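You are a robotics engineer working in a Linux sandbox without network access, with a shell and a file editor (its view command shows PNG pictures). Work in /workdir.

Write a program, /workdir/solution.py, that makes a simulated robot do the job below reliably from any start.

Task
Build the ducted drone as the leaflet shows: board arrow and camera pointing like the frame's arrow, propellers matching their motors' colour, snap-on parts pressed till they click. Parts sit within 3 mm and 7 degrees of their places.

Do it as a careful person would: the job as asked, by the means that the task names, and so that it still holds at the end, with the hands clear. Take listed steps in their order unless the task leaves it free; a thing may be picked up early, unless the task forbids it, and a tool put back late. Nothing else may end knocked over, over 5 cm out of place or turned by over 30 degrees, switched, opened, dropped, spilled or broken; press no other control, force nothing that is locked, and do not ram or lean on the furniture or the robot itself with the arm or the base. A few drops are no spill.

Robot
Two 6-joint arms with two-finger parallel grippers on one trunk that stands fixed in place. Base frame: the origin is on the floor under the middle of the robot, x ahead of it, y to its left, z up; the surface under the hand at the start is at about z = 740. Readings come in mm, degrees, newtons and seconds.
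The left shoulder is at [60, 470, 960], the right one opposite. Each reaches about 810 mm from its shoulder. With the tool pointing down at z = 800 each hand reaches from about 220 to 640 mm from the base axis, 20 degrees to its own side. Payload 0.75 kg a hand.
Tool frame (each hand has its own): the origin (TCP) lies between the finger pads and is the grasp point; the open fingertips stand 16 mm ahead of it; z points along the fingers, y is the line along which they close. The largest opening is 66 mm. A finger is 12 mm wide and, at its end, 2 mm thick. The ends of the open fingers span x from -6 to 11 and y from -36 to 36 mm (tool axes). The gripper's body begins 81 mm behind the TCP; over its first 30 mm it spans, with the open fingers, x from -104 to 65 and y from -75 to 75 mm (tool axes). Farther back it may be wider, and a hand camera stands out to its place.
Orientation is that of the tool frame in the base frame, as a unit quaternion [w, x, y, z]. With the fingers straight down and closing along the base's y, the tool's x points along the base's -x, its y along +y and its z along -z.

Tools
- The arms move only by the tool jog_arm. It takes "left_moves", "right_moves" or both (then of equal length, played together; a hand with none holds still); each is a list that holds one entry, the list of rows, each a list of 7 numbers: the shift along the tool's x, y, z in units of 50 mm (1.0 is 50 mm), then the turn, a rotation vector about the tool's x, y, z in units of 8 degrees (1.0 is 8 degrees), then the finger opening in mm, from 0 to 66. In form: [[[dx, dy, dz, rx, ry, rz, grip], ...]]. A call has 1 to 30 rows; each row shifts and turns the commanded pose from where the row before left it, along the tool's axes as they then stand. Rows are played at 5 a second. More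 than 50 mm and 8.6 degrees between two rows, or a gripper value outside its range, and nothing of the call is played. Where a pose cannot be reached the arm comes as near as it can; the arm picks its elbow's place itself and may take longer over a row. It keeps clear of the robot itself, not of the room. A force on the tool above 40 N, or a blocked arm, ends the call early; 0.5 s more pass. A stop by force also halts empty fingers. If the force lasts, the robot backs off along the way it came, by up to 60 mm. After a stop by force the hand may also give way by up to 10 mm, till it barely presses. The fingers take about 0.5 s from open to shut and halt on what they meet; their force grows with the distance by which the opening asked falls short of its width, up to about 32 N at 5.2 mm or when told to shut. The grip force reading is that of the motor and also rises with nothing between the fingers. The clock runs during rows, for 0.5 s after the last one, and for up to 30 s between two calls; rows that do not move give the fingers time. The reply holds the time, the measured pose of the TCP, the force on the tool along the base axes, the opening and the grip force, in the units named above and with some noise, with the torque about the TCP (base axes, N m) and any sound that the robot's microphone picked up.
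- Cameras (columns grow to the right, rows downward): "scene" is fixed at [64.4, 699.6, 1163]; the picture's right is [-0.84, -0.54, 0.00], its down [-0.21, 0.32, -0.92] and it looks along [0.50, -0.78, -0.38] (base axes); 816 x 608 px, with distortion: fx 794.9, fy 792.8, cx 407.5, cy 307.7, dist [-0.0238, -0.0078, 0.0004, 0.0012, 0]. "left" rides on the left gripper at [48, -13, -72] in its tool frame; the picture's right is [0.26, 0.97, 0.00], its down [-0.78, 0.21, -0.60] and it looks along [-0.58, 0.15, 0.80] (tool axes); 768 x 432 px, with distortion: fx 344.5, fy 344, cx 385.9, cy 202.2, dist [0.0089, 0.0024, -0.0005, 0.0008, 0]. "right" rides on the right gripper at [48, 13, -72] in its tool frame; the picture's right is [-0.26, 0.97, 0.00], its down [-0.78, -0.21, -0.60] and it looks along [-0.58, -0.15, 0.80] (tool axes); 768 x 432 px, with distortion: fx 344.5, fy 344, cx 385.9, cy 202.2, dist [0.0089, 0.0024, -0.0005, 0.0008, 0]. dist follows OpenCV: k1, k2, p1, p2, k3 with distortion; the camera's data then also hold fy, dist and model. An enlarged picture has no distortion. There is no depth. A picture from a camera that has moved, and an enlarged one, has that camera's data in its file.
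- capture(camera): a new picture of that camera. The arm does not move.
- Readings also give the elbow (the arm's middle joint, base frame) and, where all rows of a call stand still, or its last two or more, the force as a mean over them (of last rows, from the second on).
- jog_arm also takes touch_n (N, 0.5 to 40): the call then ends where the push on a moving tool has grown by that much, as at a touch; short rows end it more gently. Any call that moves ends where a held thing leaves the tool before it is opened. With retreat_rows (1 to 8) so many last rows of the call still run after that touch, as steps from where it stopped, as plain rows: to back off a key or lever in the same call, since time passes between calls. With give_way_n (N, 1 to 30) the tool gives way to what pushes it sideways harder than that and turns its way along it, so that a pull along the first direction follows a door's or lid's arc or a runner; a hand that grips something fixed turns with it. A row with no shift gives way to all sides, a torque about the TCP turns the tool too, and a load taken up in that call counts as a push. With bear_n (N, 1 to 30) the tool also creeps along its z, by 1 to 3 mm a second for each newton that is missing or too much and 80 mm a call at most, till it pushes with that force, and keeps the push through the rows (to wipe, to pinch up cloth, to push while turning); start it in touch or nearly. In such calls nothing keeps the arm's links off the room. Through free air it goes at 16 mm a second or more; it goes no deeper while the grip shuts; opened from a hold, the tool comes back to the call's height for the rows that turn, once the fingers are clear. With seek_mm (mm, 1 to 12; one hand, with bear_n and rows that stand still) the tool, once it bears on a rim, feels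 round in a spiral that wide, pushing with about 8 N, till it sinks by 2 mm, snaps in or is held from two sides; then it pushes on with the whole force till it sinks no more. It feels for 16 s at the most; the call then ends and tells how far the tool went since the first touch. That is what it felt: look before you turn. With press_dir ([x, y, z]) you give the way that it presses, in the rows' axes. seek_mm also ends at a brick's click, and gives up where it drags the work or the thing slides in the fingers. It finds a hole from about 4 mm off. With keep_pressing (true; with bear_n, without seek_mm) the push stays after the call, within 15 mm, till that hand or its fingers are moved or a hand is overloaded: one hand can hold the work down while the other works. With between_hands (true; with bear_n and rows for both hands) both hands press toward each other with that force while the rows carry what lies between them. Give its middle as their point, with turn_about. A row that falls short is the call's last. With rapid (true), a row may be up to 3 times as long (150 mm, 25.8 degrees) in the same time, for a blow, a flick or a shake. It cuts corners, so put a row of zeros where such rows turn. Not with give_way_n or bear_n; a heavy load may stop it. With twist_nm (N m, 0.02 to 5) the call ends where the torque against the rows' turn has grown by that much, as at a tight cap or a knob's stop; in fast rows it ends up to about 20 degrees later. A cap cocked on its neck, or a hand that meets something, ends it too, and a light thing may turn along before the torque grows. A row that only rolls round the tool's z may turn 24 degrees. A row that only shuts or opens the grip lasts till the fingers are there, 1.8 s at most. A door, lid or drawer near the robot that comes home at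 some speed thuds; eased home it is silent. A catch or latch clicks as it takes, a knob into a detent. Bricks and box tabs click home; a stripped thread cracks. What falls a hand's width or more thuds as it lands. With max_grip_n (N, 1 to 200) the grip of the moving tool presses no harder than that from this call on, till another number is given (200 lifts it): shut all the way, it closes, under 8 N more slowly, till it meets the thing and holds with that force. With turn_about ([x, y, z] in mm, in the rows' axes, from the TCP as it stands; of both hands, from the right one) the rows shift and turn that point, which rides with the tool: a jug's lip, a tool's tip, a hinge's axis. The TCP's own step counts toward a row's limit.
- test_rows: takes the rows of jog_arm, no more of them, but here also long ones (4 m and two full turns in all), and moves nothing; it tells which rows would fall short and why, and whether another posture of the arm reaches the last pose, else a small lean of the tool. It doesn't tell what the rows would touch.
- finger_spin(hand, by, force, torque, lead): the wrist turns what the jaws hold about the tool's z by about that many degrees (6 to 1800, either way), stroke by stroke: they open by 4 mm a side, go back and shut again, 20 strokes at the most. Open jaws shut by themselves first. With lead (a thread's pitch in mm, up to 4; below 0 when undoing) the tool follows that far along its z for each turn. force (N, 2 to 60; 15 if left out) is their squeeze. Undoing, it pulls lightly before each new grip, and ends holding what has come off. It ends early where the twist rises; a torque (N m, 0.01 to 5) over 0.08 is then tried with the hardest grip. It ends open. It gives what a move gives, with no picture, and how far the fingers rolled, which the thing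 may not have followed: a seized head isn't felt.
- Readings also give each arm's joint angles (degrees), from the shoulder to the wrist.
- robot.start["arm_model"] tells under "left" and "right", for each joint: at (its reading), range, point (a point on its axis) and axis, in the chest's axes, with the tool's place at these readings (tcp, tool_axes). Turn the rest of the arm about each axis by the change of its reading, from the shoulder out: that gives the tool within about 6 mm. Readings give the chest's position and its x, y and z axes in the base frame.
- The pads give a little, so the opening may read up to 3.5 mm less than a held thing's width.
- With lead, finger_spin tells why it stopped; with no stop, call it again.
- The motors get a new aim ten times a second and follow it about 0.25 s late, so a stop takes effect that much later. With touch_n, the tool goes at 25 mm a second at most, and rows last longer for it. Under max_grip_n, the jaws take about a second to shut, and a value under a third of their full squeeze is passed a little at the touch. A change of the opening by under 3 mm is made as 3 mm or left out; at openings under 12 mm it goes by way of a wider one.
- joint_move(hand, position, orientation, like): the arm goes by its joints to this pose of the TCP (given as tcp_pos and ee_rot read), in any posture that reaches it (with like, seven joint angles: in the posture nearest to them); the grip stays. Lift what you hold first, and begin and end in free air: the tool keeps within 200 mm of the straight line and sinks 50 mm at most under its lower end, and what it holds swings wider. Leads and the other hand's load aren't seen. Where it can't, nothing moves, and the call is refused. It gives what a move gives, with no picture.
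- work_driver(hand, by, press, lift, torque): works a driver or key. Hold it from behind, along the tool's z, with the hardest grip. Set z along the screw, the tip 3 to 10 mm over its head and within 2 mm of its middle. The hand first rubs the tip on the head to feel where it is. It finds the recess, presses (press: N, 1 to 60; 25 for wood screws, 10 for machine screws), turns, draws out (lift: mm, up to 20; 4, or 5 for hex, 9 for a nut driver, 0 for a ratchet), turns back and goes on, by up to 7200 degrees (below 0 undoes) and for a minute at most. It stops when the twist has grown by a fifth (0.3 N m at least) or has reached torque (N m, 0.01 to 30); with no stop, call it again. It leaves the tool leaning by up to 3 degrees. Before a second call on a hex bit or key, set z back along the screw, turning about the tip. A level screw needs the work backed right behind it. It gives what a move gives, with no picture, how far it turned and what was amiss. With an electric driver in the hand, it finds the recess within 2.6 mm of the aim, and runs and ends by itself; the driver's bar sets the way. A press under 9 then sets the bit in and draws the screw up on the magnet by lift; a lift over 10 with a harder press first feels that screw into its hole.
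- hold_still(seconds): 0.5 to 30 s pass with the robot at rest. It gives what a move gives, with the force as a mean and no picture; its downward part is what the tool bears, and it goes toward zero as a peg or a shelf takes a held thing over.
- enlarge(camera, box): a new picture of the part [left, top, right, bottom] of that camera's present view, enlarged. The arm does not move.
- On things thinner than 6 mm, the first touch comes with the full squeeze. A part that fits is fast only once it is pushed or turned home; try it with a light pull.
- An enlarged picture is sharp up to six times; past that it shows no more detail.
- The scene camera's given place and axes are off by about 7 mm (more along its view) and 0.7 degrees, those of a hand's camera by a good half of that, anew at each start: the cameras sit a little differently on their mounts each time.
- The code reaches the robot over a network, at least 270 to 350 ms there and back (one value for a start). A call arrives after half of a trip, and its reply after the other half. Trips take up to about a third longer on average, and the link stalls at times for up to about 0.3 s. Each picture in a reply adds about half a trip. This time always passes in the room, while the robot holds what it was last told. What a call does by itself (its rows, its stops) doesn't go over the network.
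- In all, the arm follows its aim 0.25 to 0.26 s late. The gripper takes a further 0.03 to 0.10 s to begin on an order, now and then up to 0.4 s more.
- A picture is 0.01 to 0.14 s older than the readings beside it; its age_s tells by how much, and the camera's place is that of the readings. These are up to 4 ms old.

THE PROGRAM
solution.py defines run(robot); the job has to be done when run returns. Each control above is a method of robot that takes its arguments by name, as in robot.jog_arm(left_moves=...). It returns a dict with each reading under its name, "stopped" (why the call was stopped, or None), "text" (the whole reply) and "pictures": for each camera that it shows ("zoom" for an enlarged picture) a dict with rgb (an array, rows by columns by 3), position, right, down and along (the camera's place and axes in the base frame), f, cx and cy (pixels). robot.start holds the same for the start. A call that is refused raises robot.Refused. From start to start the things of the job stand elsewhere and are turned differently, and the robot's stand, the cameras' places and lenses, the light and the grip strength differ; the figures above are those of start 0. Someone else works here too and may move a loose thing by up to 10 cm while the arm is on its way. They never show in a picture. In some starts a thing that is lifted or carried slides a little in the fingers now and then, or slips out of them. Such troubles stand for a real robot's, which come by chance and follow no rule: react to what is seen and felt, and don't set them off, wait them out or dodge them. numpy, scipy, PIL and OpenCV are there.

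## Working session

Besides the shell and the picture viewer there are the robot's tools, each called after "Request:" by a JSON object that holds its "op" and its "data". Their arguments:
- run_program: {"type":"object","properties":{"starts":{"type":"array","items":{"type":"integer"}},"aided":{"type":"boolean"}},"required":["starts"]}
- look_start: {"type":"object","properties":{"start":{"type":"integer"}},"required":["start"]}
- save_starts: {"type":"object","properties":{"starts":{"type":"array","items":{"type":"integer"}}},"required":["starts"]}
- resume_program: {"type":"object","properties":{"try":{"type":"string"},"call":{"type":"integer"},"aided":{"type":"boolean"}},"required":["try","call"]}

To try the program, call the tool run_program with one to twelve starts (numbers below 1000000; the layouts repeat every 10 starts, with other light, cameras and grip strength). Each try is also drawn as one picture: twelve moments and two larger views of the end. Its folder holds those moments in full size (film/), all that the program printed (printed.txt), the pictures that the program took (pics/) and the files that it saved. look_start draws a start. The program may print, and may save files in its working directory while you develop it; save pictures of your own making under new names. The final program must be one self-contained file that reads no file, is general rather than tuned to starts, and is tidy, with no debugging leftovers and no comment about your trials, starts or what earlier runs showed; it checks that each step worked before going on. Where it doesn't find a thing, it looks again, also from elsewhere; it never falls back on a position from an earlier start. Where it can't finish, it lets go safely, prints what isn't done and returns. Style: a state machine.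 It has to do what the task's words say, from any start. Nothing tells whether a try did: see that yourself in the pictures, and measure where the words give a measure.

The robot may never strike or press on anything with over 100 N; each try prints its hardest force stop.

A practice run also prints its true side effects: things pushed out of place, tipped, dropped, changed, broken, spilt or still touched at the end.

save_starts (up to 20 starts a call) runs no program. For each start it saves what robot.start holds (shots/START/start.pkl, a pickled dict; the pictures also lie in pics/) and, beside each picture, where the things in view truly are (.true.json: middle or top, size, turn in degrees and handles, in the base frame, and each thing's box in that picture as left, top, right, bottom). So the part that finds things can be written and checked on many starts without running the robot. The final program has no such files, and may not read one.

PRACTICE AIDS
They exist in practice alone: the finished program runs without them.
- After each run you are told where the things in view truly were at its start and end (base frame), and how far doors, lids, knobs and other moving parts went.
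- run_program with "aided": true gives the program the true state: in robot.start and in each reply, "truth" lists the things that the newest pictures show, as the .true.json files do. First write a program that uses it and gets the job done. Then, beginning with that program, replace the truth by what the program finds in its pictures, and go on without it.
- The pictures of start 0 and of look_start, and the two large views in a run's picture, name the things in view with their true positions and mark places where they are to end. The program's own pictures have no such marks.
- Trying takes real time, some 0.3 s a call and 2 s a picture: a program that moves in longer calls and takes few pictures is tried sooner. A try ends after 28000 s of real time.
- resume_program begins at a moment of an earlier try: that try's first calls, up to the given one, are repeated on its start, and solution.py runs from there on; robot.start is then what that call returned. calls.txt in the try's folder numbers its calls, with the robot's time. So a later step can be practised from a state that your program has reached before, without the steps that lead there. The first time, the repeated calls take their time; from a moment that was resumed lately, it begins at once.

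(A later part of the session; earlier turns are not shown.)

```bash
cd /workdir; cat src/d_vision.py src/e_belief.py
```

```text
# ---------------------------------------------------------------- fitting shapes to pictures

# For each paint where it faces up: log red/green and log blue/green after white balance, and the spreads of both.
# Then its log brightness on a wall, and how much brighter it is where it faces up.
TINTS = np.array([
    [-0.20, 0.18, 0.18, 0.15, -0.25, 0.0],
    [-0.04, 0.06, 0.10, 0.10, -1.1, 0.35],
    [0.0, 0.01, 0.06, 0.06, -0.1, 0.3],
    [0.60, -0.60, 0.18, 0.33, -0.55, 0.35],
    [-0.57, -0.83, 0.20, 0.31, -0.6, 0.3],
    [0.22, -1.0, 0.10, 0.38, -0.45, 0.4],
    [1.10, 0.08, 0.26, 0.14, -0.7, 0.5],
    [-0.48, 0.52, 0.33, 0.26, -0.95, 0.3],
    [0.18, -0.55, 0.16, 0.33, -0.9, 0.7],
    [-0.02, 0.04, 0.11, 0.11, -0.5, 0.55],
    [0.0, 0.04, 0.08, 0.08, -0.1, 0.0],
])
BOUNCE = (-0.11, 0.12)  # walls take on this much of the mat's blue, give or take half of it
GROUND = 0
TRUSTED = 150  # the points of an outline err together, so more than these add no certainty
SIDE = 2.5  # how far beside an edge its two colours are read, in pixels


def tint(rgb):
    """Log red/green, log blue/green and log brightness."""
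    log = np.log(np.maximum(rgb, 0) + 10.0)
    return np.stack([log[..., 0] - log[..., 1], log[..., 2] - log[..., 1], np.log(rgb.mean(-1) + 10.0)], -1)


def sample(image, pixels):
    pixels = pixels.astype(np.float32)
    return cv2.remap(image, pixels[..., 0], pixels[..., 1], cv2.INTER_LINEAR, borderMode=cv2.BORDER_REPLICATE)


def balance(rgb):
    """The gains that make the brighter, nearly colourless parts of a picture grey."""
    pixels = rgb[::3, ::3].reshape(-1, 3).astype(float)
    colour = tint(pixels[(pixels.max(1) < 250) & (pixels.min(1) > 70)])[:, :2]
    grey = np.zeros(2)
    for width in (0.12, 0.1, 0.08, 0.06, 0.05):
        weight = np.exp(-(norm(colour - grey) / width) ** 2)
        grey = weight @ colour / (weight.sum() + 3)
    return np.exp([-grey[0], 0, -grey[1]])


class View:
    """An undistorted picture with the pose that the robot reports for its camera."""

    def __init__(self, picture, gains=(1, 1, 1)):
        self.rgb = cv2.GaussianBlur(picture["rgb"].astype(np.float32), (0, 0), 0.6) * np.float32(gains)
        self.height, self.width = self.rgb.shape[:2]
        self.f, self.centre = picture["f"], np.array([picture["cx"], picture["cy"]])
        u, _, v = np.linalg.svd(np.c_[picture["right"], picture["down"], picture["along"]])
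        self.read = pose(picture["position"], u @ v)

    def project(self, points):
        return points[..., :2] / np.maximum(points[..., 2:], 1.0) * self.f + self.centre

    def ray(self, pixels):
        flat = (np.asarray(pixels, float) - self.centre) / self.f
        return np.concatenate([flat, np.ones_like(flat[..., :1])], -1)

    def contains(self, pixels, margin=0):
        return ((pixels > margin) & (pixels < np.array([self.width, self.height]) - 1 - margin)).all(-1)

    def reduced(self, factor):
        """A smaller and softer copy."""
        small = copy.copy(self)
        small.rgb = cv2.resize(self.rgb, None, fx=factor, fy=factor, interpolation=cv2.INTER_AREA)
        small.rgb = cv2.GaussianBlur(small.rgb, (0, 0), 0.8)
        small.height, small.width = small.rgb.shape[:2]
        small.f, small.centre = self.f * factor, (self.centre + 0.5) * factor - 0.5
        return small


def cast(view, bodies, pixels):
    """What the rays through these pixels meet first: its depth, body number, paint and normal."""
    corners, normals, paints, owners = [], [], [], []
    for number, (shape, T) in enumerate(bodies):
        tri, normal = carry(T, shape.points)[shape.triangles], shape.normals @ T[:3, :3].T
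        keep = ((tri[:, 0] * normal).sum(1) < 0) & (tri[..., 2].min(1) > 1)
        corners.append(tri[keep])
        normals.append(normal[keep])
        paints.append(shape.paints[keep])
        owners.append(np.full(keep.sum(), number))
    corners, normals, paints, owners = map(np.concatenate, (corners, normals, paints, owners))
    flat = view.project(corners)
    low, high = flat.min(1), flat.max(1)
    order = np.argsort(pixels[:, 0])
    first, last = np.searchsorted(pixels[order, 0], low[:, 0]), np.searchsorted(pixels[order, 0], high[:, 0])
    count = last - first
    t = np.repeat(np.arange(len(flat)), count)
    p = order[np.arange(count.sum()) - np.repeat(np.cumsum(count) - count - first, count)]
    keep = (pixels[p, 1] >= low[t, 1]) & (pixels[p, 1] <= high[t, 1])
    t, p = t[keep], p[keep]
    a = flat[t] - pixels[p, None]
    b = np.roll(a, -1, 1)
    area = np.roll(a[..., 0] * b[..., 1] - a[..., 1] * b[..., 0], -1, 1)
    keep = ((area <= 0).all(1) | (area >= 0).all(1)) & (np.abs(area.sum(1)) > 1e-9)
    t, p, area = t[keep], p[keep], area[keep]
    z = area.sum(1) / (area / corners[t, :, 2]).sum(1)
    depth, owner = np.full(len(pixels), 1e6), np.full(len(pixels), -1)
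    paint, normal = np.full(len(pixels), GROUND), np.zeros((len(pixels), 3))
    far_first = np.argsort(-z)
    t, p = t[far_first], p[far_first]
    depth[p], owner[p], paint[p], normal[p] = z[far_first], owners[t], paints[t], normals[t]
    return depth, owner, paint, normal


class Outline:
    """Points on the visible edges of some bodies, with the paint expected on either side of each."""

    def __init__(self, view, bodies, others, up, spacing):
        found = [self.candidates(view, shape, T, spacing) for shape, T in bodies]
        points, across, self.edge, self.share = (np.concatenate(part) for part in zip(*found))
        self.body = np.concatenate([np.full(len(f[0]), i) for i, f in enumerate(found)])
        pixels = view.project(points)
        probes = np.concatenate([pixels, pixels - SIDE * across, pixels + SIDE * across])
        depth, owner, paint, normal = (np.reshape(a, (3, len(points)) + a.shape[1:])
                                       for a in cast(view, bodies + others, probes))
        hidden = (depth[0] < points[:, 2] - 0.8) | ((owner[1:] >= len(bodies)) & (depth[1:] < points[:, 2])).any(0)
        rise = np.where(owner[1:] < 0, 1.0, np.maximum(normal[1:] @ up, 0))
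        shade = TINTS[paint[1:], 4] + TINTS[paint[1:], 5] * rise
        distinct = (paint[1] != paint[2]) | (np.abs(rise[0] - rise[1]) > 0.55)
        keep = ~hidden & distinct
        self.points, self.across, self.pixels = points[keep], across[keep], pixels[keep]
        self.paint, self.rise, self.step = paint[1:, keep], rise[:, keep], (shade[1] - shade[0])[keep]
        self.edge, self.share, self.body = self.edge[keep], self.share[keep], self.body[keep]

    @staticmethod
    def candidates(view, shape, T, spacing):
        ends = carry(T, shape.points)[shape.edges]
        front = np.einsum("ekj,ej->ek", shape.edge_normals @ T[:3, :3].T, ends.mean(1)) < 0
        wanted = (front[:, 0] != front[:, 1]) | (shape.sharp & front.any(1))
        index = np.flatnonzero(wanted & (ends[..., 2].min(1) > 5))
        flat = view.project(ends[index])
        along = flat[:, 1] - flat[:, 0]
        length = np.minimum(norm(along), 1500) + 1e-6
        total = np.cumsum(length)
        marks = np.arange(spacing / 2, length.sum(), spacing)
        which = np.minimum(np.searchsorted(total, marks), len(total) - 1)
        share = 1 - (total[which] - marks) / length[which]
        edge = index[which]
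        points = ends[edge, 0] + share[:, None] * (ends[edge, 1] - ends[edge, 0])
        across = unit(along[which])[:, ::-1] * [1, -1]
        keep = view.contains(view.project(points), 4)
        return points[keep], across[keep], edge[keep], share[keep]

    def suits(self, left, right):
        """From 0 to 1: how well the tints on the two sides of each point agree with the paints."""
        doubt = np.where((self.paint == GROUND).any(0), 0.6, np.where(self.paint[0] == self.paint[1], 0.2, 0.45))
        misfit = ((right[..., 2] - left[..., 2] - self.step[:, None]) / doubt[:, None]) ** 2
        for seen, paint, rise in zip((left, right), self.paint[..., None], self.rise[..., None]):
            for k in (0, 1):
                bounce = BOUNCE[k] * (1 - rise)
                misfit += ((seen[..., k] - TINTS[paint, k] - bounce) / (TINTS[paint, k + 2] + np.abs(bounce) / 2)) ** 2
        return 1 / (1 + (misfit / 9) ** 2)

    def search(self, view, reach):
        """Across each point: the offsets of the picture's edges, and how well each suits the paints."""
        side = int(2 * SIDE)
        offsets = np.arange(-2 * reach - side, 2 * reach + side + 1) / 2
        rgb = sample(view.rgb, self.pixels[:, None] + offsets[:, None] * self.across[:, None])
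        slope = norm(rgb[:, 2:] - rgb[:, :-2])
        before, here, after = (slope[:, side - 1 + k:slope.shape[1] - side + 1 + k] for k in (-1, 0, 1))
        peak = (here > before) & (here >= after)
        place = offsets[side:-side] + 0.25 * np.where(peak, (before - after) / np.minimum(before + after - 2 * here, -1e-6), 0)
        colour = tint(rgb)
        contrast = here / (rgb[:, side:-side].mean(-1) + 30)
        merit = peak * contrast ** 2 / (contrast ** 2 + 0.08 ** 2) * self.suits(colour[:, :-2 * side], colour[:, 2 * side:])
        best = np.argsort(-merit, 1)[:, :4]
        return np.take_along_axis(place, best, 1), np.take_along_axis(merit, best, 1)

    def jacobian(self, view, points):
        """How far each point moves across its edge for a step of the point itself."""
        z = points[:, 2:]
        return view.f / z * np.c_[self.across, -(self.across * points[:, :2] / z).sum(1)]


def matches(places, merits, moved, width):
    """Soft choice among each point's edges: the weight of the point and its remaining offset."""
    offset = places - moved[:, None]
    weight = merits / (1 + (offset / width) ** 2) ** 2
    weight /= weight.sum(1, keepdims=True) + 0.1
    return weight.sum(1), (weight * offset).sum(1) / (weight.sum(1) + 1e-9)


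class Fit:
    """The pose of a rigid group of shapes in a camera's frame that best explains a picture.

    members are (shape, pose in the group), others are (shape, pose in the camera's frame) and only hide.
    The guess counts as a measurement with the given covariance.
    """

    def __init__(self, view, members, guess, covariance, others, up, reaches=(20, 8, 4), start=None):
        self.pose = guess if start is None else start
        self.covariance, self.quality, self.count = covariance, 0.0, 0
        belief = np.linalg.inv(covariance)
        for reach in reaches:
            outline = Outline(view, [(shape, self.pose @ T) for shape, T in members], others, up,
                              3.0 if reach < 6 else 4.5)
            self.count = len(outline.points)
            if self.count < 12:
                self.quality = 0.0
                return
            places, merits = outline.search(view, reach)
            local = carry(inverse(self.pose), outline.points)
            for width in np.geomspace(reach / 1.5, max(reach / 6, 0.8), 8):
                points = carry(self.pose, local)
                moved = ((view.project(points) - outline.pixels) * outline.across).sum(1)
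                weight, offset = matches(places, merits, moved, width)
                J = outline.jacobian(view, points)
                J = np.c_[J, np.cross(points - self.pose[:3, 3], J)]
                weight = weight / (1.5 * width) ** 2 * min(1, TRUSTED / self.count)
                information = J.T @ (J * weight[:, None]) + belief
                pull = J.T @ (weight * offset) + belief @ gap(guess, self.pose)
                self.pose = nudged(self.pose, np.linalg.solve(information, pull))
            self.covariance = np.linalg.inv(information)
            self.hits = (merits * (np.abs(places - moved[:, None]) < 1.5)).max(1)
            self.outline, self.quality = outline, float(self.hits.mean())


def scan(view, members, guesses, others, up, span):
    """Slide each guess across the picture by up to span mm. Gives (score, number, pose), the best first."""
    depth = guesses[0][2, 3]
    view = view.reduced(min(1.0, 1.4 * depth / view.f))
    colour = tint(view.rgb)
    steps = np.arange(-int(span * view.f / depth / 2) - 1, int(span * view.f / depth / 2) + 2) * 2.0
    shifts = np.stack(np.meshgrid(steps, steps), -1).reshape(-1, 2)
    shifts = shifts[norm(shifts) <= steps[-1] + 1]
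    results = []
    for number, guess in enumerate(guesses):
        outline = Outline(view, [(shape, guess @ T) for shape, T in members], others, up, 5.0)
        if len(outline.points) < 8:
            continue
        left, right = (sample(colour, (outline.pixels + side * outline.across)[:, None] + shifts)
                       for side in (-0.8 * SIDE, 0.8 * SIDE))
        contrast = ((right - left) ** 2).sum(-1)
        score = (contrast / (contrast + 0.12 ** 2) * outline.suits(left, right)).sum(0) / (len(left) + 5)
        best = np.argmax(score * (1 - 0.15 * (norm(shifts) / steps[-1]) ** 2))
        middle = view.project(guess[:3, 3])
        swing = aligning(unit(view.ray(middle)), unit(view.ray(middle + shifts[best])))
        results.append((score[best], number, pose(swing @ guess[:3, 3], guess[:3, :3])))
    return sorted(results, key=lambda result: -result[0])
# ---------------------------------------------------------------- what is known, and how well

def spread(shift, angle):
    """The covariance of a step, from its standard deviations in mm and degrees (one or three of each)."""
    return np.diag(np.r_[np.ones(3) * shift, np.ones(3) * angle * DEG] ** 2)


class Belief:
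    """A Kalman filter over named blocks of six numbers."""

    def __init__(self):
        self.slots, self.used = {}, {}
        self.mean, self.covariance = np.zeros(0), np.zeros((0, 0))

    def __getitem__(self, key):
        self.used[key] = self.slots[key]
        return self.mean[self.slots[key]]

    def reset(self, key, covariance):
        if key not in self.slots:
            self.slots[key] = np.arange(6) + len(self.mean)
            self.mean, self.covariance = np.pad(self.mean, (0, 6)), np.pad(self.covariance, (0, 6))
        self.loosen(key, covariance, keep=0.0)

    def loosen(self, key, covariance, keep=1.0):
        slot = self.slots[key]
        self.mean[slot] *= keep
        self.covariance[slot] *= keep
        self.covariance[:, slot] *= keep
        self.covariance[np.ix_(slot, slot)] += covariance

    def predict(self, function):
        """The pose that a function of the blocks gives, its derivative and its covariance."""
        self.used = {}
        value, slope = function(), np.zeros((6, len(self.mean)))
        for i in np.concatenate(list(self.used.values())):
            self.mean[i] += 1e-4
            slope[:, i] = gap(function(), value) / 1e-4
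            self.mean[i] -= 1e-4
        return value, slope, slope @ self.covariance @ slope.T

    def absorb(self, slope, step, before, after):
        """Take in that a predicted pose was found this step away, and its covariance before and after."""
        gain = self.covariance @ slope.T @ np.linalg.inv(before)
        self.mean += gain @ step
        self.covariance -= gain @ (before - after) @ gain.T
        self.covariance = (self.covariance + self.covariance.T) / 2
```

```bash
cd /workdir; cat src/f_arm.py src/g_parts.py src/h_hand.py
```

```text
# ---------------------------------------------------------------- the arms

DOWN = np.diag([-1.0, 1.0, -1.0])
SIDEWAYS = np.array([0.0, 1.0, 0.0])
OPEN = 66.0
JOINTS = [0, 1, 3, 4, 5, 6]  # the entries of a reading that belong to real joints
COMFORT = np.array([(-100, 100), (-30, 69.5), (22, 150), (-80, 80), (12, 120), (-172, 172)])  # degrees
STIFFNESS = np.array([100, 265, 227, 20, 37, 20]) * 1e3  # N mm per radian


def reported_pose(reply, side):
    w, x, y, z = reply[side + "_ee_rot"]
    return pose(reply[side + "_tcp_pos"], Rotation.from_quat([x, y, z, w]).as_matrix())


class Arm:
    """One arm in terms of its own readings: kinematics, the commanded pose and plain moves."""

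    def __init__(self, robot, side):
        self.robot, self.side = robot, side
        start, model = robot.start, robot.start["arm_model"][side]
        chest = pose(start["chest position"], np.transpose(start["chest axes"]))
        self.shoulder, elbow, wrist = carry(chest, np.array(model["point"])[[1, 3, 5]])
        upper = elbow - self.shoulder
        self.upper, self.fore, self.palm = norm(upper), norm(wrist - elbow), norm(carry(chest, model["tcp"]) - wrist)
        self.crook = np.arctan2(upper[:2] @ unit((wrist - self.shoulder)[:2]), upper[2]) - model["at"][1] * DEG
        self.limits = np.clip(np.array(model["range"])[JOINTS], COMFORT[:, :1], COMFORT[:, 1:]) * DEG
        self.hear(start)
        self.command, self.opening, self.command_known = self.read, OPEN, False

    def hear(self, reply):
        self.reply, self.width = reply, reply[self.side + "_grip_width"]
        self.take_reading(reported_pose(reply, self.side))

    def take_reading(self, T):
        self.read, self.joints = T, self.solve(T)

    def forward(self, q):
        waist = turn(UP * q[0])
        forearm = waist @ turn(SIDEWAYS * (q[1] + q[2]))
        R = forearm @ turn(UP * q[3]) @ turn(SIDEWAYS * q[4]) @ turn(UP * q[5])
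        elbow = self.shoulder + self.upper * waist @ turn(SIDEWAYS * (q[1] + self.crook))[:, 2]
        return pose(elbow + self.fore * forearm[:, 2] + self.palm * R[:, 2], R)

    def solve(self, T):
        """The joint angles for a pose, elbow up. Out of reach, the arm is straight."""
        span = T[:3, 3] - self.palm * T[:3, 2] - self.shoulder
        length = np.clip(norm(span), 50, self.upper + self.fore - 0.1)
        slope = np.arctan2(norm(span[:2]), span[2])
        upper = slope - np.arccos((self.upper ** 2 + length ** 2 - self.fore ** 2) / (2 * self.upper * length))
        fore = slope + np.arccos((self.fore ** 2 + length ** 2 - self.upper ** 2) / (2 * self.fore * length))
        waist = np.arctan2(span[1], span[0])
        R = (turn(UP * waist) @ turn(SIDEWAYS * fore)).T @ T[:3, :3]
        return np.array([waist, upper - self.crook, fore - upper + self.crook,
                         np.arctan2(R[1, 2], R[0, 2]), lean_of(R), np.arctan2(R[2, 1], -R[2, 0])])

    def comfortable(self, q, margin=0.0):
        slack = np.array([3, 2, 6, 5, 3, 6]) * DEG * margin
        return bool((q > self.limits[:, 0] + slack).all() and (q < self.limits[:, 1] - slack).all())

    def bearing(self, point):
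        return np.arctan2(point[1] - self.shoulder[1], point[0] - self.shoulder[0])

    def distance(self, point):
        return norm(point[..., :2] - self.shoulder[:2])

    def posed(self, point, roll=0.0, lean=(0, 0, 0)):
        """The tool at a point, pointing down but for a lean. At roll 0 its camera is on the shoulder's side."""
        return pose(point, turn(lean) @ turn(UP * (self.bearing(point) - roll)) @ DOWN)

    def attitude(self, T):
        """The roll and the lean of a pose."""
        lean = aligning(-UP, T[:3, 2])
        return wrap(self.bearing(T[:3, 3]) - yaw_of(lean.T @ T[:3, :3] @ DOWN)), turn_vector(lean)

    def route(self, start, end, stride):
        """Poses from start to end, rolling the way round that the wrist allows."""
        first, last = (np.hstack([T[:3, 3], *self.attitude(T)]) for T in (start, end))
        change = last - first
        swing = abs(change[3]) + norm(change[4:]) + abs(self.bearing(last) - self.bearing(first))
        count = int(max(norm(change[:3]) / stride, swing / (7.5 * DEG))) + 1
        return [self.posed(s[:3], s[3], s[4:]) for s in first + np.outer(np.arange(1, count + 1) / count, change)]

    @staticmethod
    def leads(q):
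        """By how much each joint's command must differ from it before it starts to move back, and on."""
        back = np.array([-0.1, -1.0, -0.55, -0.15, -0.2, -0.15]) * DEG
        on = np.array([0.1, -0.15, -0.3, 0.15, 0.0, 0.15]) * DEG
        back[1], on[1] = back[1] - 0.022 * max(q[1], 0), on[1] - 0.01 * max(q[1], 0)
        return back, on

    def command_for(self, T, climbing):
        """The command under which the readings come to T, after a climb or a descent."""
        q = self.solve(T)
        back, on = self.leads(q)
        lead = (back + on) / 2
        lead[1] = back[1] if climbing else on[1]
        return self.forward(q + lead)

    def play(self, poses, rest=0, **options):
        """Send the command through these poses. Gives the reason if the call was stopped."""
        poses = list(poses) + [poses[-1] if poses else self.command] * rest
        for first in range(0, len(poses), 30):
            rows = []
            for T in poses[first:first + 30]:
                step = inverse(self.command) @ T
                rows.append(np.r_[step[:3, 3] / 50, turn_vector(step[:3, :3]) / (8 * DEG), self.opening].tolist())
                self.command = T
            self.hear(self.robot.jog_arm(**{self.side + "_moves": [rows]}, **options))
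            if self.reply["stopped"] or "out of reach" in self.reply["text"]:
                self.command, self.command_known = self.read, False
                return self.reply["stopped"] or "out of reach"
        return None

    def slope(self, probe):
        """How a pose that rides on the tool moves with each joint."""
        here = self.forward(self.joints) @ probe
        return np.transpose([gap(self.forward(self.joints + step) @ probe, here) for step in np.eye(6) * 1e-5]) / 1e-5

    def sink(self, step, probe):
        """Take up the shoulder's slack, then nudge the command of a pose that rides on the tool."""
        q = self.solve(self.command)
        q[1] = max(q[1], self.joints[1] + self.leads(self.joints)[1][1] - 0.3 * DEG)
        return self.play(self.route(self.command, nudged(self.forward(q) @ probe, step) @ inverse(probe), 6), rest=1)

    def bear(self, force, probe):
        """Push straight down on what the tool rests on with so many newtons more."""
        q = self.solve(self.command) - self.slope(probe)[2] * force / STIFFNESS
        return self.play(self.route(self.command, self.forward(q), 4), rest=2)

    def climb(self, shift, stride=10):
        """Take up the shoulder's slack, then move the tool by a shift."""
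        poses = [self.read] + self.route(self.read, shifted(self.read, shift), stride)
        poses = [self.command_for(T, True) for T in poses]
        return self.play(self.route(self.command, poses[0], 20) + poses[1:])

    def anchor(self, T):
        """Go to a pose near by through the joints, after which the command is known again."""
        x, y, z, w = Rotation.from_matrix(T[:3, :3]).as_quat().tolist()
        self.hear(self.robot.joint_move(hand=self.side, position=T[:3, 3].tolist(), orientation=[w, x, y, z]))
        self.command, self.command_known = T, True

    def grip(self, opening, **options):
        self.opening = float(np.clip(opening, 0, OPEN))
        return self.play([], 4, **options)
# ---------------------------------------------------------------- the parts and how to hold them

FINGERTIPS = np.array([3.65, 0.0, 16.0])  # the middle of the fingers' ends in the tool's axes
TIP_HALF_WIDTH = 5.0
LEANS = (0, 8, 15, 22, 28, 33, 38, 42)  # degrees


class Grip:
    """The tool's pose in a part's axes, and the part's pose in the tool once the fingers have shut."""

    def __init__(self, tool, width, opening, cost, fitting=False, held=None):
        self.tool, self.width, self.opening, self.cost, self.fitting = tool, width, opening, cost, fitting
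        self.held = inverse(tool) if held is None else held


def pinches(height, width, yaws, cost=0.0, fitting=False, leans=LEANS, room=12):
    """Grips across a part's middle with the fingers' lowest corner at a height, upright or leaning either way."""
    grips = []
    for yaw in yaws:
        for lean in sorted({sign * lean for lean in leans for sign in (-1, 1)}):
            side = 1 if lean >= 0 else -1
            corner = FINGERTIPS + (side * TIP_HALF_WIDTH, 0, 0)
            place = pose((-side * TIP_HALF_WIDTH * max(0, 1 - abs(lean) / 35), 0, height),
                         turn(-SIDEWAYS * lean * DEG) @ DOWN)
            grips.append(Grip(level(0, 0, 0, yaw * DEG) @ place @ pose(-corner), width, width + room,
                              cost + (abs(lean) / 15) ** 2, fitting and lean == 0))
    return grips


def wall_grips():
    """Grips of a duct's wall. Leaning fingers tip the duct up about that wall as they shut."""
    grips = []
    for yaw in range(0, 360, 15):
        for side in (-1, 1):
            wall = level(0, 0, 0, yaw * DEG) @ pose((0, -side * 40.5, 19), DOWN)
            behind = pose(6 * UP - FINGERTIPS)
            for lean in LEANS[:6]:
                tool = wall @ pose(rotation=turn((-side * lean * DEG, 0, 0))) @ behind
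                grips.append(Grip(tool, 1.6, 20, 2 + (lean / 12) ** 2, held=inverse(wall @ behind)))
    return grips


class Kind:
    """A sort of part. It looks the same every period degrees and shows its paint at about paint_height."""

    def __init__(self, name, shape, count, period, paint, paint_height, grips, feet=0.0):
        self.name, self.shape, self.count, self.period = name, shape, count, period * DEG
        self.paint, self.paint_height, self.grips, self.feet = paint, paint_height, grips, feet
        self.cloud = shape.cloud(1.5)
        self.radius, self.top = norm(shape.points[:, :2]).max(), shape.points[:, 2].max()

    def standing(self, x, y, yaw):
        return level(x, y, TABLE + self.feet, yaw)


def propeller_kind(colour):
    over_blades = pinches(6.3, 12.9, range(0, 360, 15), cost=4, leans=LEANS[2:])
    deep = pinches(2.5, 12.9, (90, 270), fitting=True) + pinches(2.5, 12.9, (72, 108, 252, 288), cost=0.7)
    return Kind(colour + " propeller", propeller_shape(colour), 2, 180, colour, 5, deep + over_blades)


FRAME = Kind("frame", frame_shape(), 1, 360, "black", 5,
             pinches(-1.8, 47.5, (0, 180)), feet=3.0)
BOARD = Kind("flight board", board_shape(), 1, 360, "blue", 5, pinches(3.2, 16.2, (0, 180), fitting=True))
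CANOPY = Kind("canopy", canopy_shape(), 1, 360, "yellow", 18, pinches(11, 43, (0, 180), fitting=True))
DUCT = Kind("duct", duct_shape(), 4, 90, "white", 24,
            pinches(1.3, 25.7, (0, 90, 180, 270), fitting=True, leans=(0,), room=10) + wall_grips())
PROPELLERS = {colour: propeller_kind(colour) for colour in ("orange", "green")}
BATTERY = Kind("battery", battery_shape(), 1, 180, "black", 12, pinches(7.5, 17.9, (0, 180), fitting=True))
ANTENNA = Kind("antenna", antenna_shape(), 1, 0, "red", 39, pinches(32.5, 16, range(0, 360, 15), fitting=True))
KINDS = [FRAME, DUCT, BOARD, CANOPY, BATTERY, *PROPELLERS.values(), ANTENNA]


class Seat:
    """A place on the frame. Its part is free above engage mm, and is held with the tool turned by tool_yaw."""

    def __init__(self, kind, x, y, z, engage, tool_yaws=(180,)):
        self.kind, self.place, self.engage, self.tool_yaws = kind, pose((x, y, z)), engage, tool_yaws
        self.part, self.done, self.tries = None, False, 0


def leaflet():
    """The seats in the order of the leaflet's steps."""
    return [Seat(BOARD, 0, 0, 9.9, 6.5), Seat(CANOPY, 0, 0, 3.7, 19),
            *[Seat(DUCT, x, y, 3.6, 18) for (x, y), _ in MOTORS],
            *[Seat(PROPELLERS[colour], x, y, 20.9, 8, (90, 270)) for (x, y), colour in MOTORS],
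            Seat(BATTERY, 0, 0, 27.6, 5), Seat(ANTENNA, -49, 0, 3.7, 9.7)]


class Part:
    """A part whose pose is believed relative to its holder: the table (None), a hand or the frame."""

    def __init__(self, kind, belief):
        self.kind, self.belief, self.holder, self.anchor = kind, belief, None, np.eye(4)

    def attach(self, holder, anchor, covariance):
        self.holder, self.anchor = holder, anchor
        self.belief.reset(self, covariance)

    def stand(self, T, shift, angle):
        """Put the part upright on the table under a pose, with this much doubt about its place and turn."""
        self.attach(None, self.kind.standing(T[0, 3], T[1, 3], yaw_of(T)),
                    spread((shift, shift, 0.3), (0.15, 0.15, angle)))

    def local(self):
        return nudged(self.anchor, self.belief[self])

    def pose(self):
        return self.local() if self.holder is None else self.holder.pose() @ self.local()

    def place(self):
        return self.pose()[:3, 3]
# ---------------------------------------------------------------- the hands

FINGERS = {side: finger_shape(side) for side in (-1, 1)}
KNUCKLES = {side: knuckle_shape(side) for side in (-1, 1)}
FINGER_CLOUDS = {side: np.concatenate([FINGERS[side].cloud(3.5), KNUCKLES[side].cloud(9)]) for side in (-1, 1)}
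GRIPPER_CLOUD = gripper_shape().cloud(9)
PLAY = spread(0.25, 0.08)  # what the joints' offsets leave unexplained of the tool's pose


def finger_cloud(opening):
    return np.concatenate([FINGER_CLOUDS[side] + side * opening / 2 * SIDEWAYS for side in (-1, 1)])


class Hand(Arm):
    """An arm with its camera. It learns from its pictures where the tool truly is."""

    def __init__(self, robot, side, belief):
        super().__init__(robot, side)
        self.belief, self.gains = belief, np.ones(3)
        self.lens = View(robot.start["pictures"][side])
        self.mount, self.last_seen_from = inverse(self.read) @ self.lens.read, self.read
        belief.reset((self, "joints"), np.diag((np.array([0.8, 0.5, 0.5, 2, 2, 2]) * DEG) ** 2))
        belief.reset((self, "play"), PLAY)
        belief.reset((self, "mount"), spread(4, 0.4))

    def pose(self):
        return nudged(self.forward(self.joints + self.belief[self, "joints"]), self.belief[self, "play"])

    def camera_in_tool(self):
        return nudged(self.mount, self.belief[self, "mount"])

    def camera(self):
        return self.pose() @ self.camera_in_tool()

    def reading_for(self, T):
        """What the readings say when the tool truly stands at T."""
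        return self.forward(self.solve(T) - self.belief[self, "joints"])

    def reaches(self, T, margin=0.0):
        return self.comfortable(self.solve(T) - self.belief[self, "joints"], margin)

    def fingers(self, shapes):
        return [(shapes[side], pose(side * self.width / 2 * SIDEWAYS)) for side in (-1, 1)]

    def fingers_in_view(self):
        tool = inverse(self.camera_in_tool())
        return [(shape, tool @ T) for shape, T in self.fingers(FINGERS) + self.fingers(KNUCKLES)]

    def picture(self, points=None, border=6.0):
        """A picture of everything, or enlarged round some points with a border in mm."""
        size = np.array([self.lens.width, self.lens.height])
        low, high = np.zeros(2), size
        if points is not None:
            seen = carry(inverse(self.camera()), points)
            pixels = np.clip(self.lens.project(seen), 0, size)
            wanted = np.ptp(pixels, axis=0) + 2 * border * self.lens.f / max(seen[:, 2].mean(), 50)
            half = size / 2 * np.clip((wanted / size).max(), 0.22, 1)
            middle = np.clip((pixels.min(0) + pixels.max(0)) / 2, half, size - half)
            low, high = middle - half, middle + half
        picture = self.robot.enlarge(camera=self.side, box=np.r_[low, high].round().astype(int).tolist())
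        view = View(picture["pictures"]["zoom"], self.gains)
        self.take_reading(view.read @ inverse(self.mount))
        moved = gap(self.read, self.last_seen_from)
        keep = np.exp(-norm(moved[:3]) / 120 - norm(moved[3:]) / (45 * DEG) - 0.02)
        self.belief.loosen((self, "play"), PLAY * (1 - keep ** 2), keep)
        self.last_seen_from = self.read
        return view

    def calibrate(self):
        """Find the white balance, and where the camera sits from how it sees the open fingers."""
        view = self.picture()
        gains = balance(view.rgb)
        view.rgb *= np.float32(gains)
        self.gains = self.gains * gains
        guess, slope, before = self.belief.predict(lambda: inverse(self.camera_in_tool()))
        before = before + spread(0.2, 0.12)
        found = guess
        for reaches in ((40, 24), (16, 8), (4,)):
            knuckles = [(shape, found @ T) for shape, T in self.fingers(KNUCKLES)]
            fit = Fit(view, self.fingers(FINGERS), guess, before, knuckles, view.read[2, :3], reaches, found)
            found = fit.pose
        if fit.quality > 0.6:
            self.belief.absorb(slope, gap(found, guess), before, fit.covariance)
        return fit.quality > 0.6
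```

```bash
cd /workdir; cat src/i_bench.py src/j_plan.py
```

```text
# ---------------------------------------------------------------- finding and following the parts

CORNER, EXTENT, CELL = np.array([150.0, -650.0]), (360, 560), 2.0  # the top view of the bench, x by y
SEEN = 0.42  # the least quality of a fit that counts as a sighting


def cell_places(height):
    x, y = np.meshgrid(*(CORNER[k] + CELL * np.arange(EXTENT[k]) for k in (0, 1)), indexing="ij")
    return np.stack([x, y, np.full(EXTENT, TABLE + height)], -1)


def paint_map(view, hidden):
    """The likeliest paint of each pixel."""
    colour = tint(view.rgb)
    colour[..., 2] -= np.median(colour[~hidden, 2])
    misfits = []
    for red, blue, red_spread, blue_spread, wall, top in TINTS[:PAINTS.index("gold")]:
        spreads = np.float32([red_spread + 0.02, blue_spread + 0.02, 0.35])
        misfit = (((colour - np.float32([red, blue, wall + top / 2])) / spreads) ** 2).sum(-1)
        misfits.append(misfit + np.log(spreads.prod()))
    return np.where(hidden, GROUND, np.argmin(misfits, 0))


def ring_response(brightness, clear, radius):
    """How much of a circle round each cell is lined by edges."""
    dx, dy = (cv2.Sobel(brightness, cv2.CV_32F, *order) / 8 * clear for order in ((0, 1), (1, 0)))
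    strength = dx ** 2 + dy ** 2 + 0.015 ** 2
    half = int(radius / CELL) + 4
    x, y = np.mgrid[-half:half + 1, -half:half + 1] * CELL
    ring = np.exp(-((np.hypot(x, y) - radius) / 3) ** 2)
    ring, angle = ring / ring.sum(), 2 * np.arctan2(y, x)
    return (cv2.filter2D((dx ** 2 - dy ** 2) / strength, -1, ring * np.cos(angle))
            + cv2.filter2D(2 * dx * dy / strength, -1, ring * np.sin(angle)))


def hints(view, camera, hidden, kinds):
    """Where the picture hints at parts of these kinds: (distance, kind, point in the camera's frame)."""
    paints, brightness, found = paint_map(view, hidden), tint(view.rgb)[..., 2], []
    for kind in kinds:
        points = carry(inverse(camera), cell_places(kind.paint_height))
        pixels = view.project(points)
        clear = view.contains(pixels) & (points[..., 2] > 60) & (sample(np.float32(hidden), pixels) == 0)
        if kind is DUCT:
            clear = cv2.erode(np.float32(clear), np.ones((3, 3)))
            response, least = ring_response(sample(brightness, pixels), clear, kind.radius - 1), 0.2
        else:
            painted = sample(np.float32(paints == PAINTS.index(kind.paint)), pixels) * clear
            response, least = cv2.GaussianBlur(painted, (0, 0), kind.radius * 0.42 / CELL), 0.14
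        peaks = (response >= cv2.dilate(response, np.ones((13, 13)))) & (response > least)
        peaks &= norm(points) < 520
        strongest = np.argsort(-response[peaks])[:kind.count + 5]
        found += [(norm(point), kind, point) for point in points[peaks][strongest]]
    return sorted(found, key=lambda hint: hint[0])


def picture_noise(view, T, size):
    """What a fitted pose errs by however sharp the fit is, most of all in the distance that its size tells."""
    along = np.r_[T[:3, 3] * (0.003 + 0.6 * T[2, 3] / (view.f * size)), 0, 0, 0]
    return spread(0.06, 0.15) + np.outer(along, along)


class Bench:
    """The hands and the parts that they have found."""

    def __init__(self, robot):
        self.belief, self.parts = Belief(), []
        self.left, self.right = (Hand(robot, side, self.belief) for side in ("left", "right"))

    def of_kind(self, kind):
        return [part for part in self.parts if part.kind is kind]

    def missing(self):
        return [kind for kind in KINDS if len(self.of_kind(kind)) < kind.count]

    def scenery(self, hand, subjects):
        """All that may hide the subjects from a hand's camera."""
        world = inverse(hand.camera())
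        near = [part for part in self.parts
                if part not in subjects and norm(part.place() - subjects[0].place()) < 200]
        return hand.fingers_in_view() + [(part.kind.shape, world @ part.pose()) for part in near]

    def track(self, hand, view, part, span=0.0, turns=(np.zeros(3),), alone=False):
        """Fit a part and what it holds to a picture and learn from that. True if it was seen.

        With a span, it is first looked for that many mm round its place, in these turns about its holder's axes.
        """
        def in_camera():
            return inverse(hand.camera()) @ part.pose()

        group = [part] + [other for other in self.parts if other.holder is part and not alone]
        members = [(other.kind.shape, np.eye(4) if other is part else other.local()) for other in group]
        others, up, anchor = self.scenery(hand, group), hand.camera()[2, :3], part.anchor
        anchors, guesses = [nudged(anchor, np.r_[0, 0, 0, swing]) for swing in turns], []
        for part.anchor in anchors:
            guesses.append(in_camera())
        depth = guesses[0][2, 3]
        starts = [(0, 0, guesses[0])] if not span else scan(view, members, guesses, others, up, span)[:3]
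        best, quality = None, SEEN
        for _, number, start in starts if depth > 40 else []:
            part.anchor = anchors[number]
            guess, slope, before = self.belief.predict(in_camera)
            before = before + picture_noise(view, guess, part.kind.radius)
            fit = Fit(view, members, guess, before, others, up, (int(np.clip(3 * view.f / depth, 8, 24)), 7, 4), start)
            step = gap(fit.pose, guess)
            if fit.quality > quality and fit.count >= 40 and step @ np.linalg.solve(before, step) < 40:
                anchor, quality, best = part.anchor, fit.quality, (slope, step, before, fit.covariance)
        part.anchor = anchor
        if best:
            self.belief.absorb(*best)
        return best is not None

    def observe(self, hand, part, points=None, alone=False):
        """Take a picture of a part and track it; where that fails, allow for its having been pushed or slid."""
        points = part.kind.shape.points if points is None else points
        view = hand.picture(carry(part.pose(), points))
        if self.track(hand, view, part, alone=alone):
            return True
        if part.holder is hand:
            doubt, axis, span = spread((4, 0.5, 4), (3, 8, 4)), SIDEWAYS, 8
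        else:
            doubt, axis, span = spread((8, 8, 0.3 if part.holder is None else 3), (0.3, 0.3, 8)), UP, 16
        self.belief.loosen(part, doubt)
        view = hand.picture(carry(part.pose(), points), border=span + 4)
        return self.track(hand, view, part, span, np.outer([0, -10, 10, -20, 20, -30, 30], axis) * DEG, alone)

    def discover(self, hand):
        """Look for the missing kinds in a hand's present view."""
        view = hand.picture()
        hidden = np.zeros(view.rgb.shape[:2], np.uint8)
        for shape, T in hand.fingers_in_view():
            hull = cv2.convexHull(np.clip(view.project(carry(T, shape.points)), -3e4, 3e4).astype(np.int32))
            cv2.fillConvexPoly(hidden, hull, 1)
        hidden = cv2.dilate(hidden, np.ones((9, 9))) > 0
        for _, kind, point in hints(view, hand.camera(), hidden, self.missing()):
            if kind in self.missing():
                self.examine(hand, view, kind, point)

    def examine(self, hand, view, kind, point):
        """Try a part of this kind where a ray of the picture hints at one, and keep it if a closer look agrees."""
        camera = hand.camera()
        place = on_level(camera, point, TABLE + kind.paint_height)
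        if any(norm((other.place() - place)[:2]) < 0.8 * kind.radius + 8 for other in self.of_kind(kind)):
            return
        part = Part(kind, self.belief)
        part.stand(pose(place), 0, 0)
        world, stride = inverse(camera), min(30 * DEG, 9 / kind.radius)
        yaws = np.linspace(0, kind.period, max(1, round(kind.period / stride)), endpoint=False)
        guesses = [world @ kind.standing(*place[:2], yaw) for yaw in yaws]
        results = scan(view, [(kind.shape, np.eye(4))], guesses, self.scenery(hand, [part]), world[:3, 2],
                       6 + 0.3 * kind.radius)
        if not results or results[0][0] < 0.25:
            return
        part.stand(pose(on_level(camera, results[0][2][:3, 3], TABLE + kind.feet)), 8, stride / DEG)
        close = hand.picture(carry(part.pose(), kind.shape.points), border=14)
        if self.track(hand, close, part, 10, yaws[:, None] * UP):
            part.stand(part.pose(), 2, 2)
            self.parts.append(part)


def on_level(camera, point, z):
    """Where a camera's ray through a point of its own frame meets a height."""
    ray = camera[:3, :3] @ point
    return camera[:3, 3] + ray * (z - camera[2, 3]) / min(ray[2], -1e-6)
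# ---------------------------------------------------------------- room, grips and places

ROBOT_FRONT = 205.0  # the robot's own stand ends here
CLUTTER = 22.0  # the gripper's bulk stays this far above the table, whatever may lie there
APPROACH = 42.0  # a grip is looked at, and approached, from this far back along the fingers
DRONE_RADIUS = 125.0


class Relief:
    """The heights of some things above the table in top view, widened by a margin."""

    def __init__(self, clouds, margin=4.0):
        self.heights = np.full(EXTENT, -50, np.float32)
        for cloud in clouds:
            np.maximum.at(self.heights, self.cells(cloud), cloud[:, 2] - TABLE)
        width = 2 * round(margin / CELL) + 1
        self.heights = cv2.dilate(self.heights, cv2.getStructuringElement(cv2.MORPH_ELLIPSE, (width, width)))

    @staticmethod
    def cells(points):
        index = np.clip(((points[:, :2] - CORNER) / CELL).round().astype(int), 0, np.array(EXTENT) - 1)
        return index[:, 0], index[:, 1]

    def clearance(self, points, floor=-50.0):
        return float((points[:, 2] - TABLE - np.maximum(self.heights[self.cells(points)], floor)).min())


def clouds(parts):
    return [carry(part.pose(), part.kind.cloud) for part in parts]


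def backed(T, distance):
    return T @ pose(-distance * UP)


class Room:
    """Answers whether a hand can work on one part among the others."""

    def __init__(self, bench, part):
        self.part = part
        self.others = Relief(clouds(other for other in bench.parts if part not in (other, other.holder)))

    def allows(self, hand, tool, grip, margin=1.0):
        """Whether the hand can come to this pose along its fingers, and lift from it."""
        if not all(hand.reaches(T, margin) for T in (tool, backed(tool, APPROACH), shifted(tool, 60 * UP))):
            return False
        fingers = finger_cloud(grip.opening)
        bulk = carry(tool, GRIPPER_CLOUD)
        return (bulk[:, 0].min() > ROBOT_FRONT + 5 * margin and self.others.clearance(bulk, CLUTTER) > 3 + 3 * margin
                and all(self.others.clearance(carry(backed(tool, back), fingers)) > 2 + 2 * margin for back in (0, 20)))

    def grips(self, hand, fitting=False):
        """The grips that are open to a hand where the part lies, the best first."""
        place, ranked = self.part.pose(), []
        for grip in self.part.kind.grips:
            tool = place @ grip.tool
            if (grip.fitting or not fitting) and hand.reaches(tool, 1):
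                ranked.append((grip.cost + (hand.attitude(tool)[0] / (100 * DEG)) ** 2, grip))
        for _, grip in sorted(ranked, key=lambda entry: entry[0]):
            if self.allows(hand, place @ grip.tool, grip):
                yield grip


def free_spots(parts, radius, keep_out=()):
    """Points of the table in front of the robot where a disc touches none of the parts and no (middle, radius)."""
    x, y = np.mgrid[290:561:10, -520:101:10].reshape(2, -1)
    spots = np.c_[x, y].astype(float)
    for middle, size in [(part.place(), part.kind.radius) for part in parts] + list(keep_out):
        spots = spots[norm(spots - middle[:2]) > size + radius]
    return spots
```

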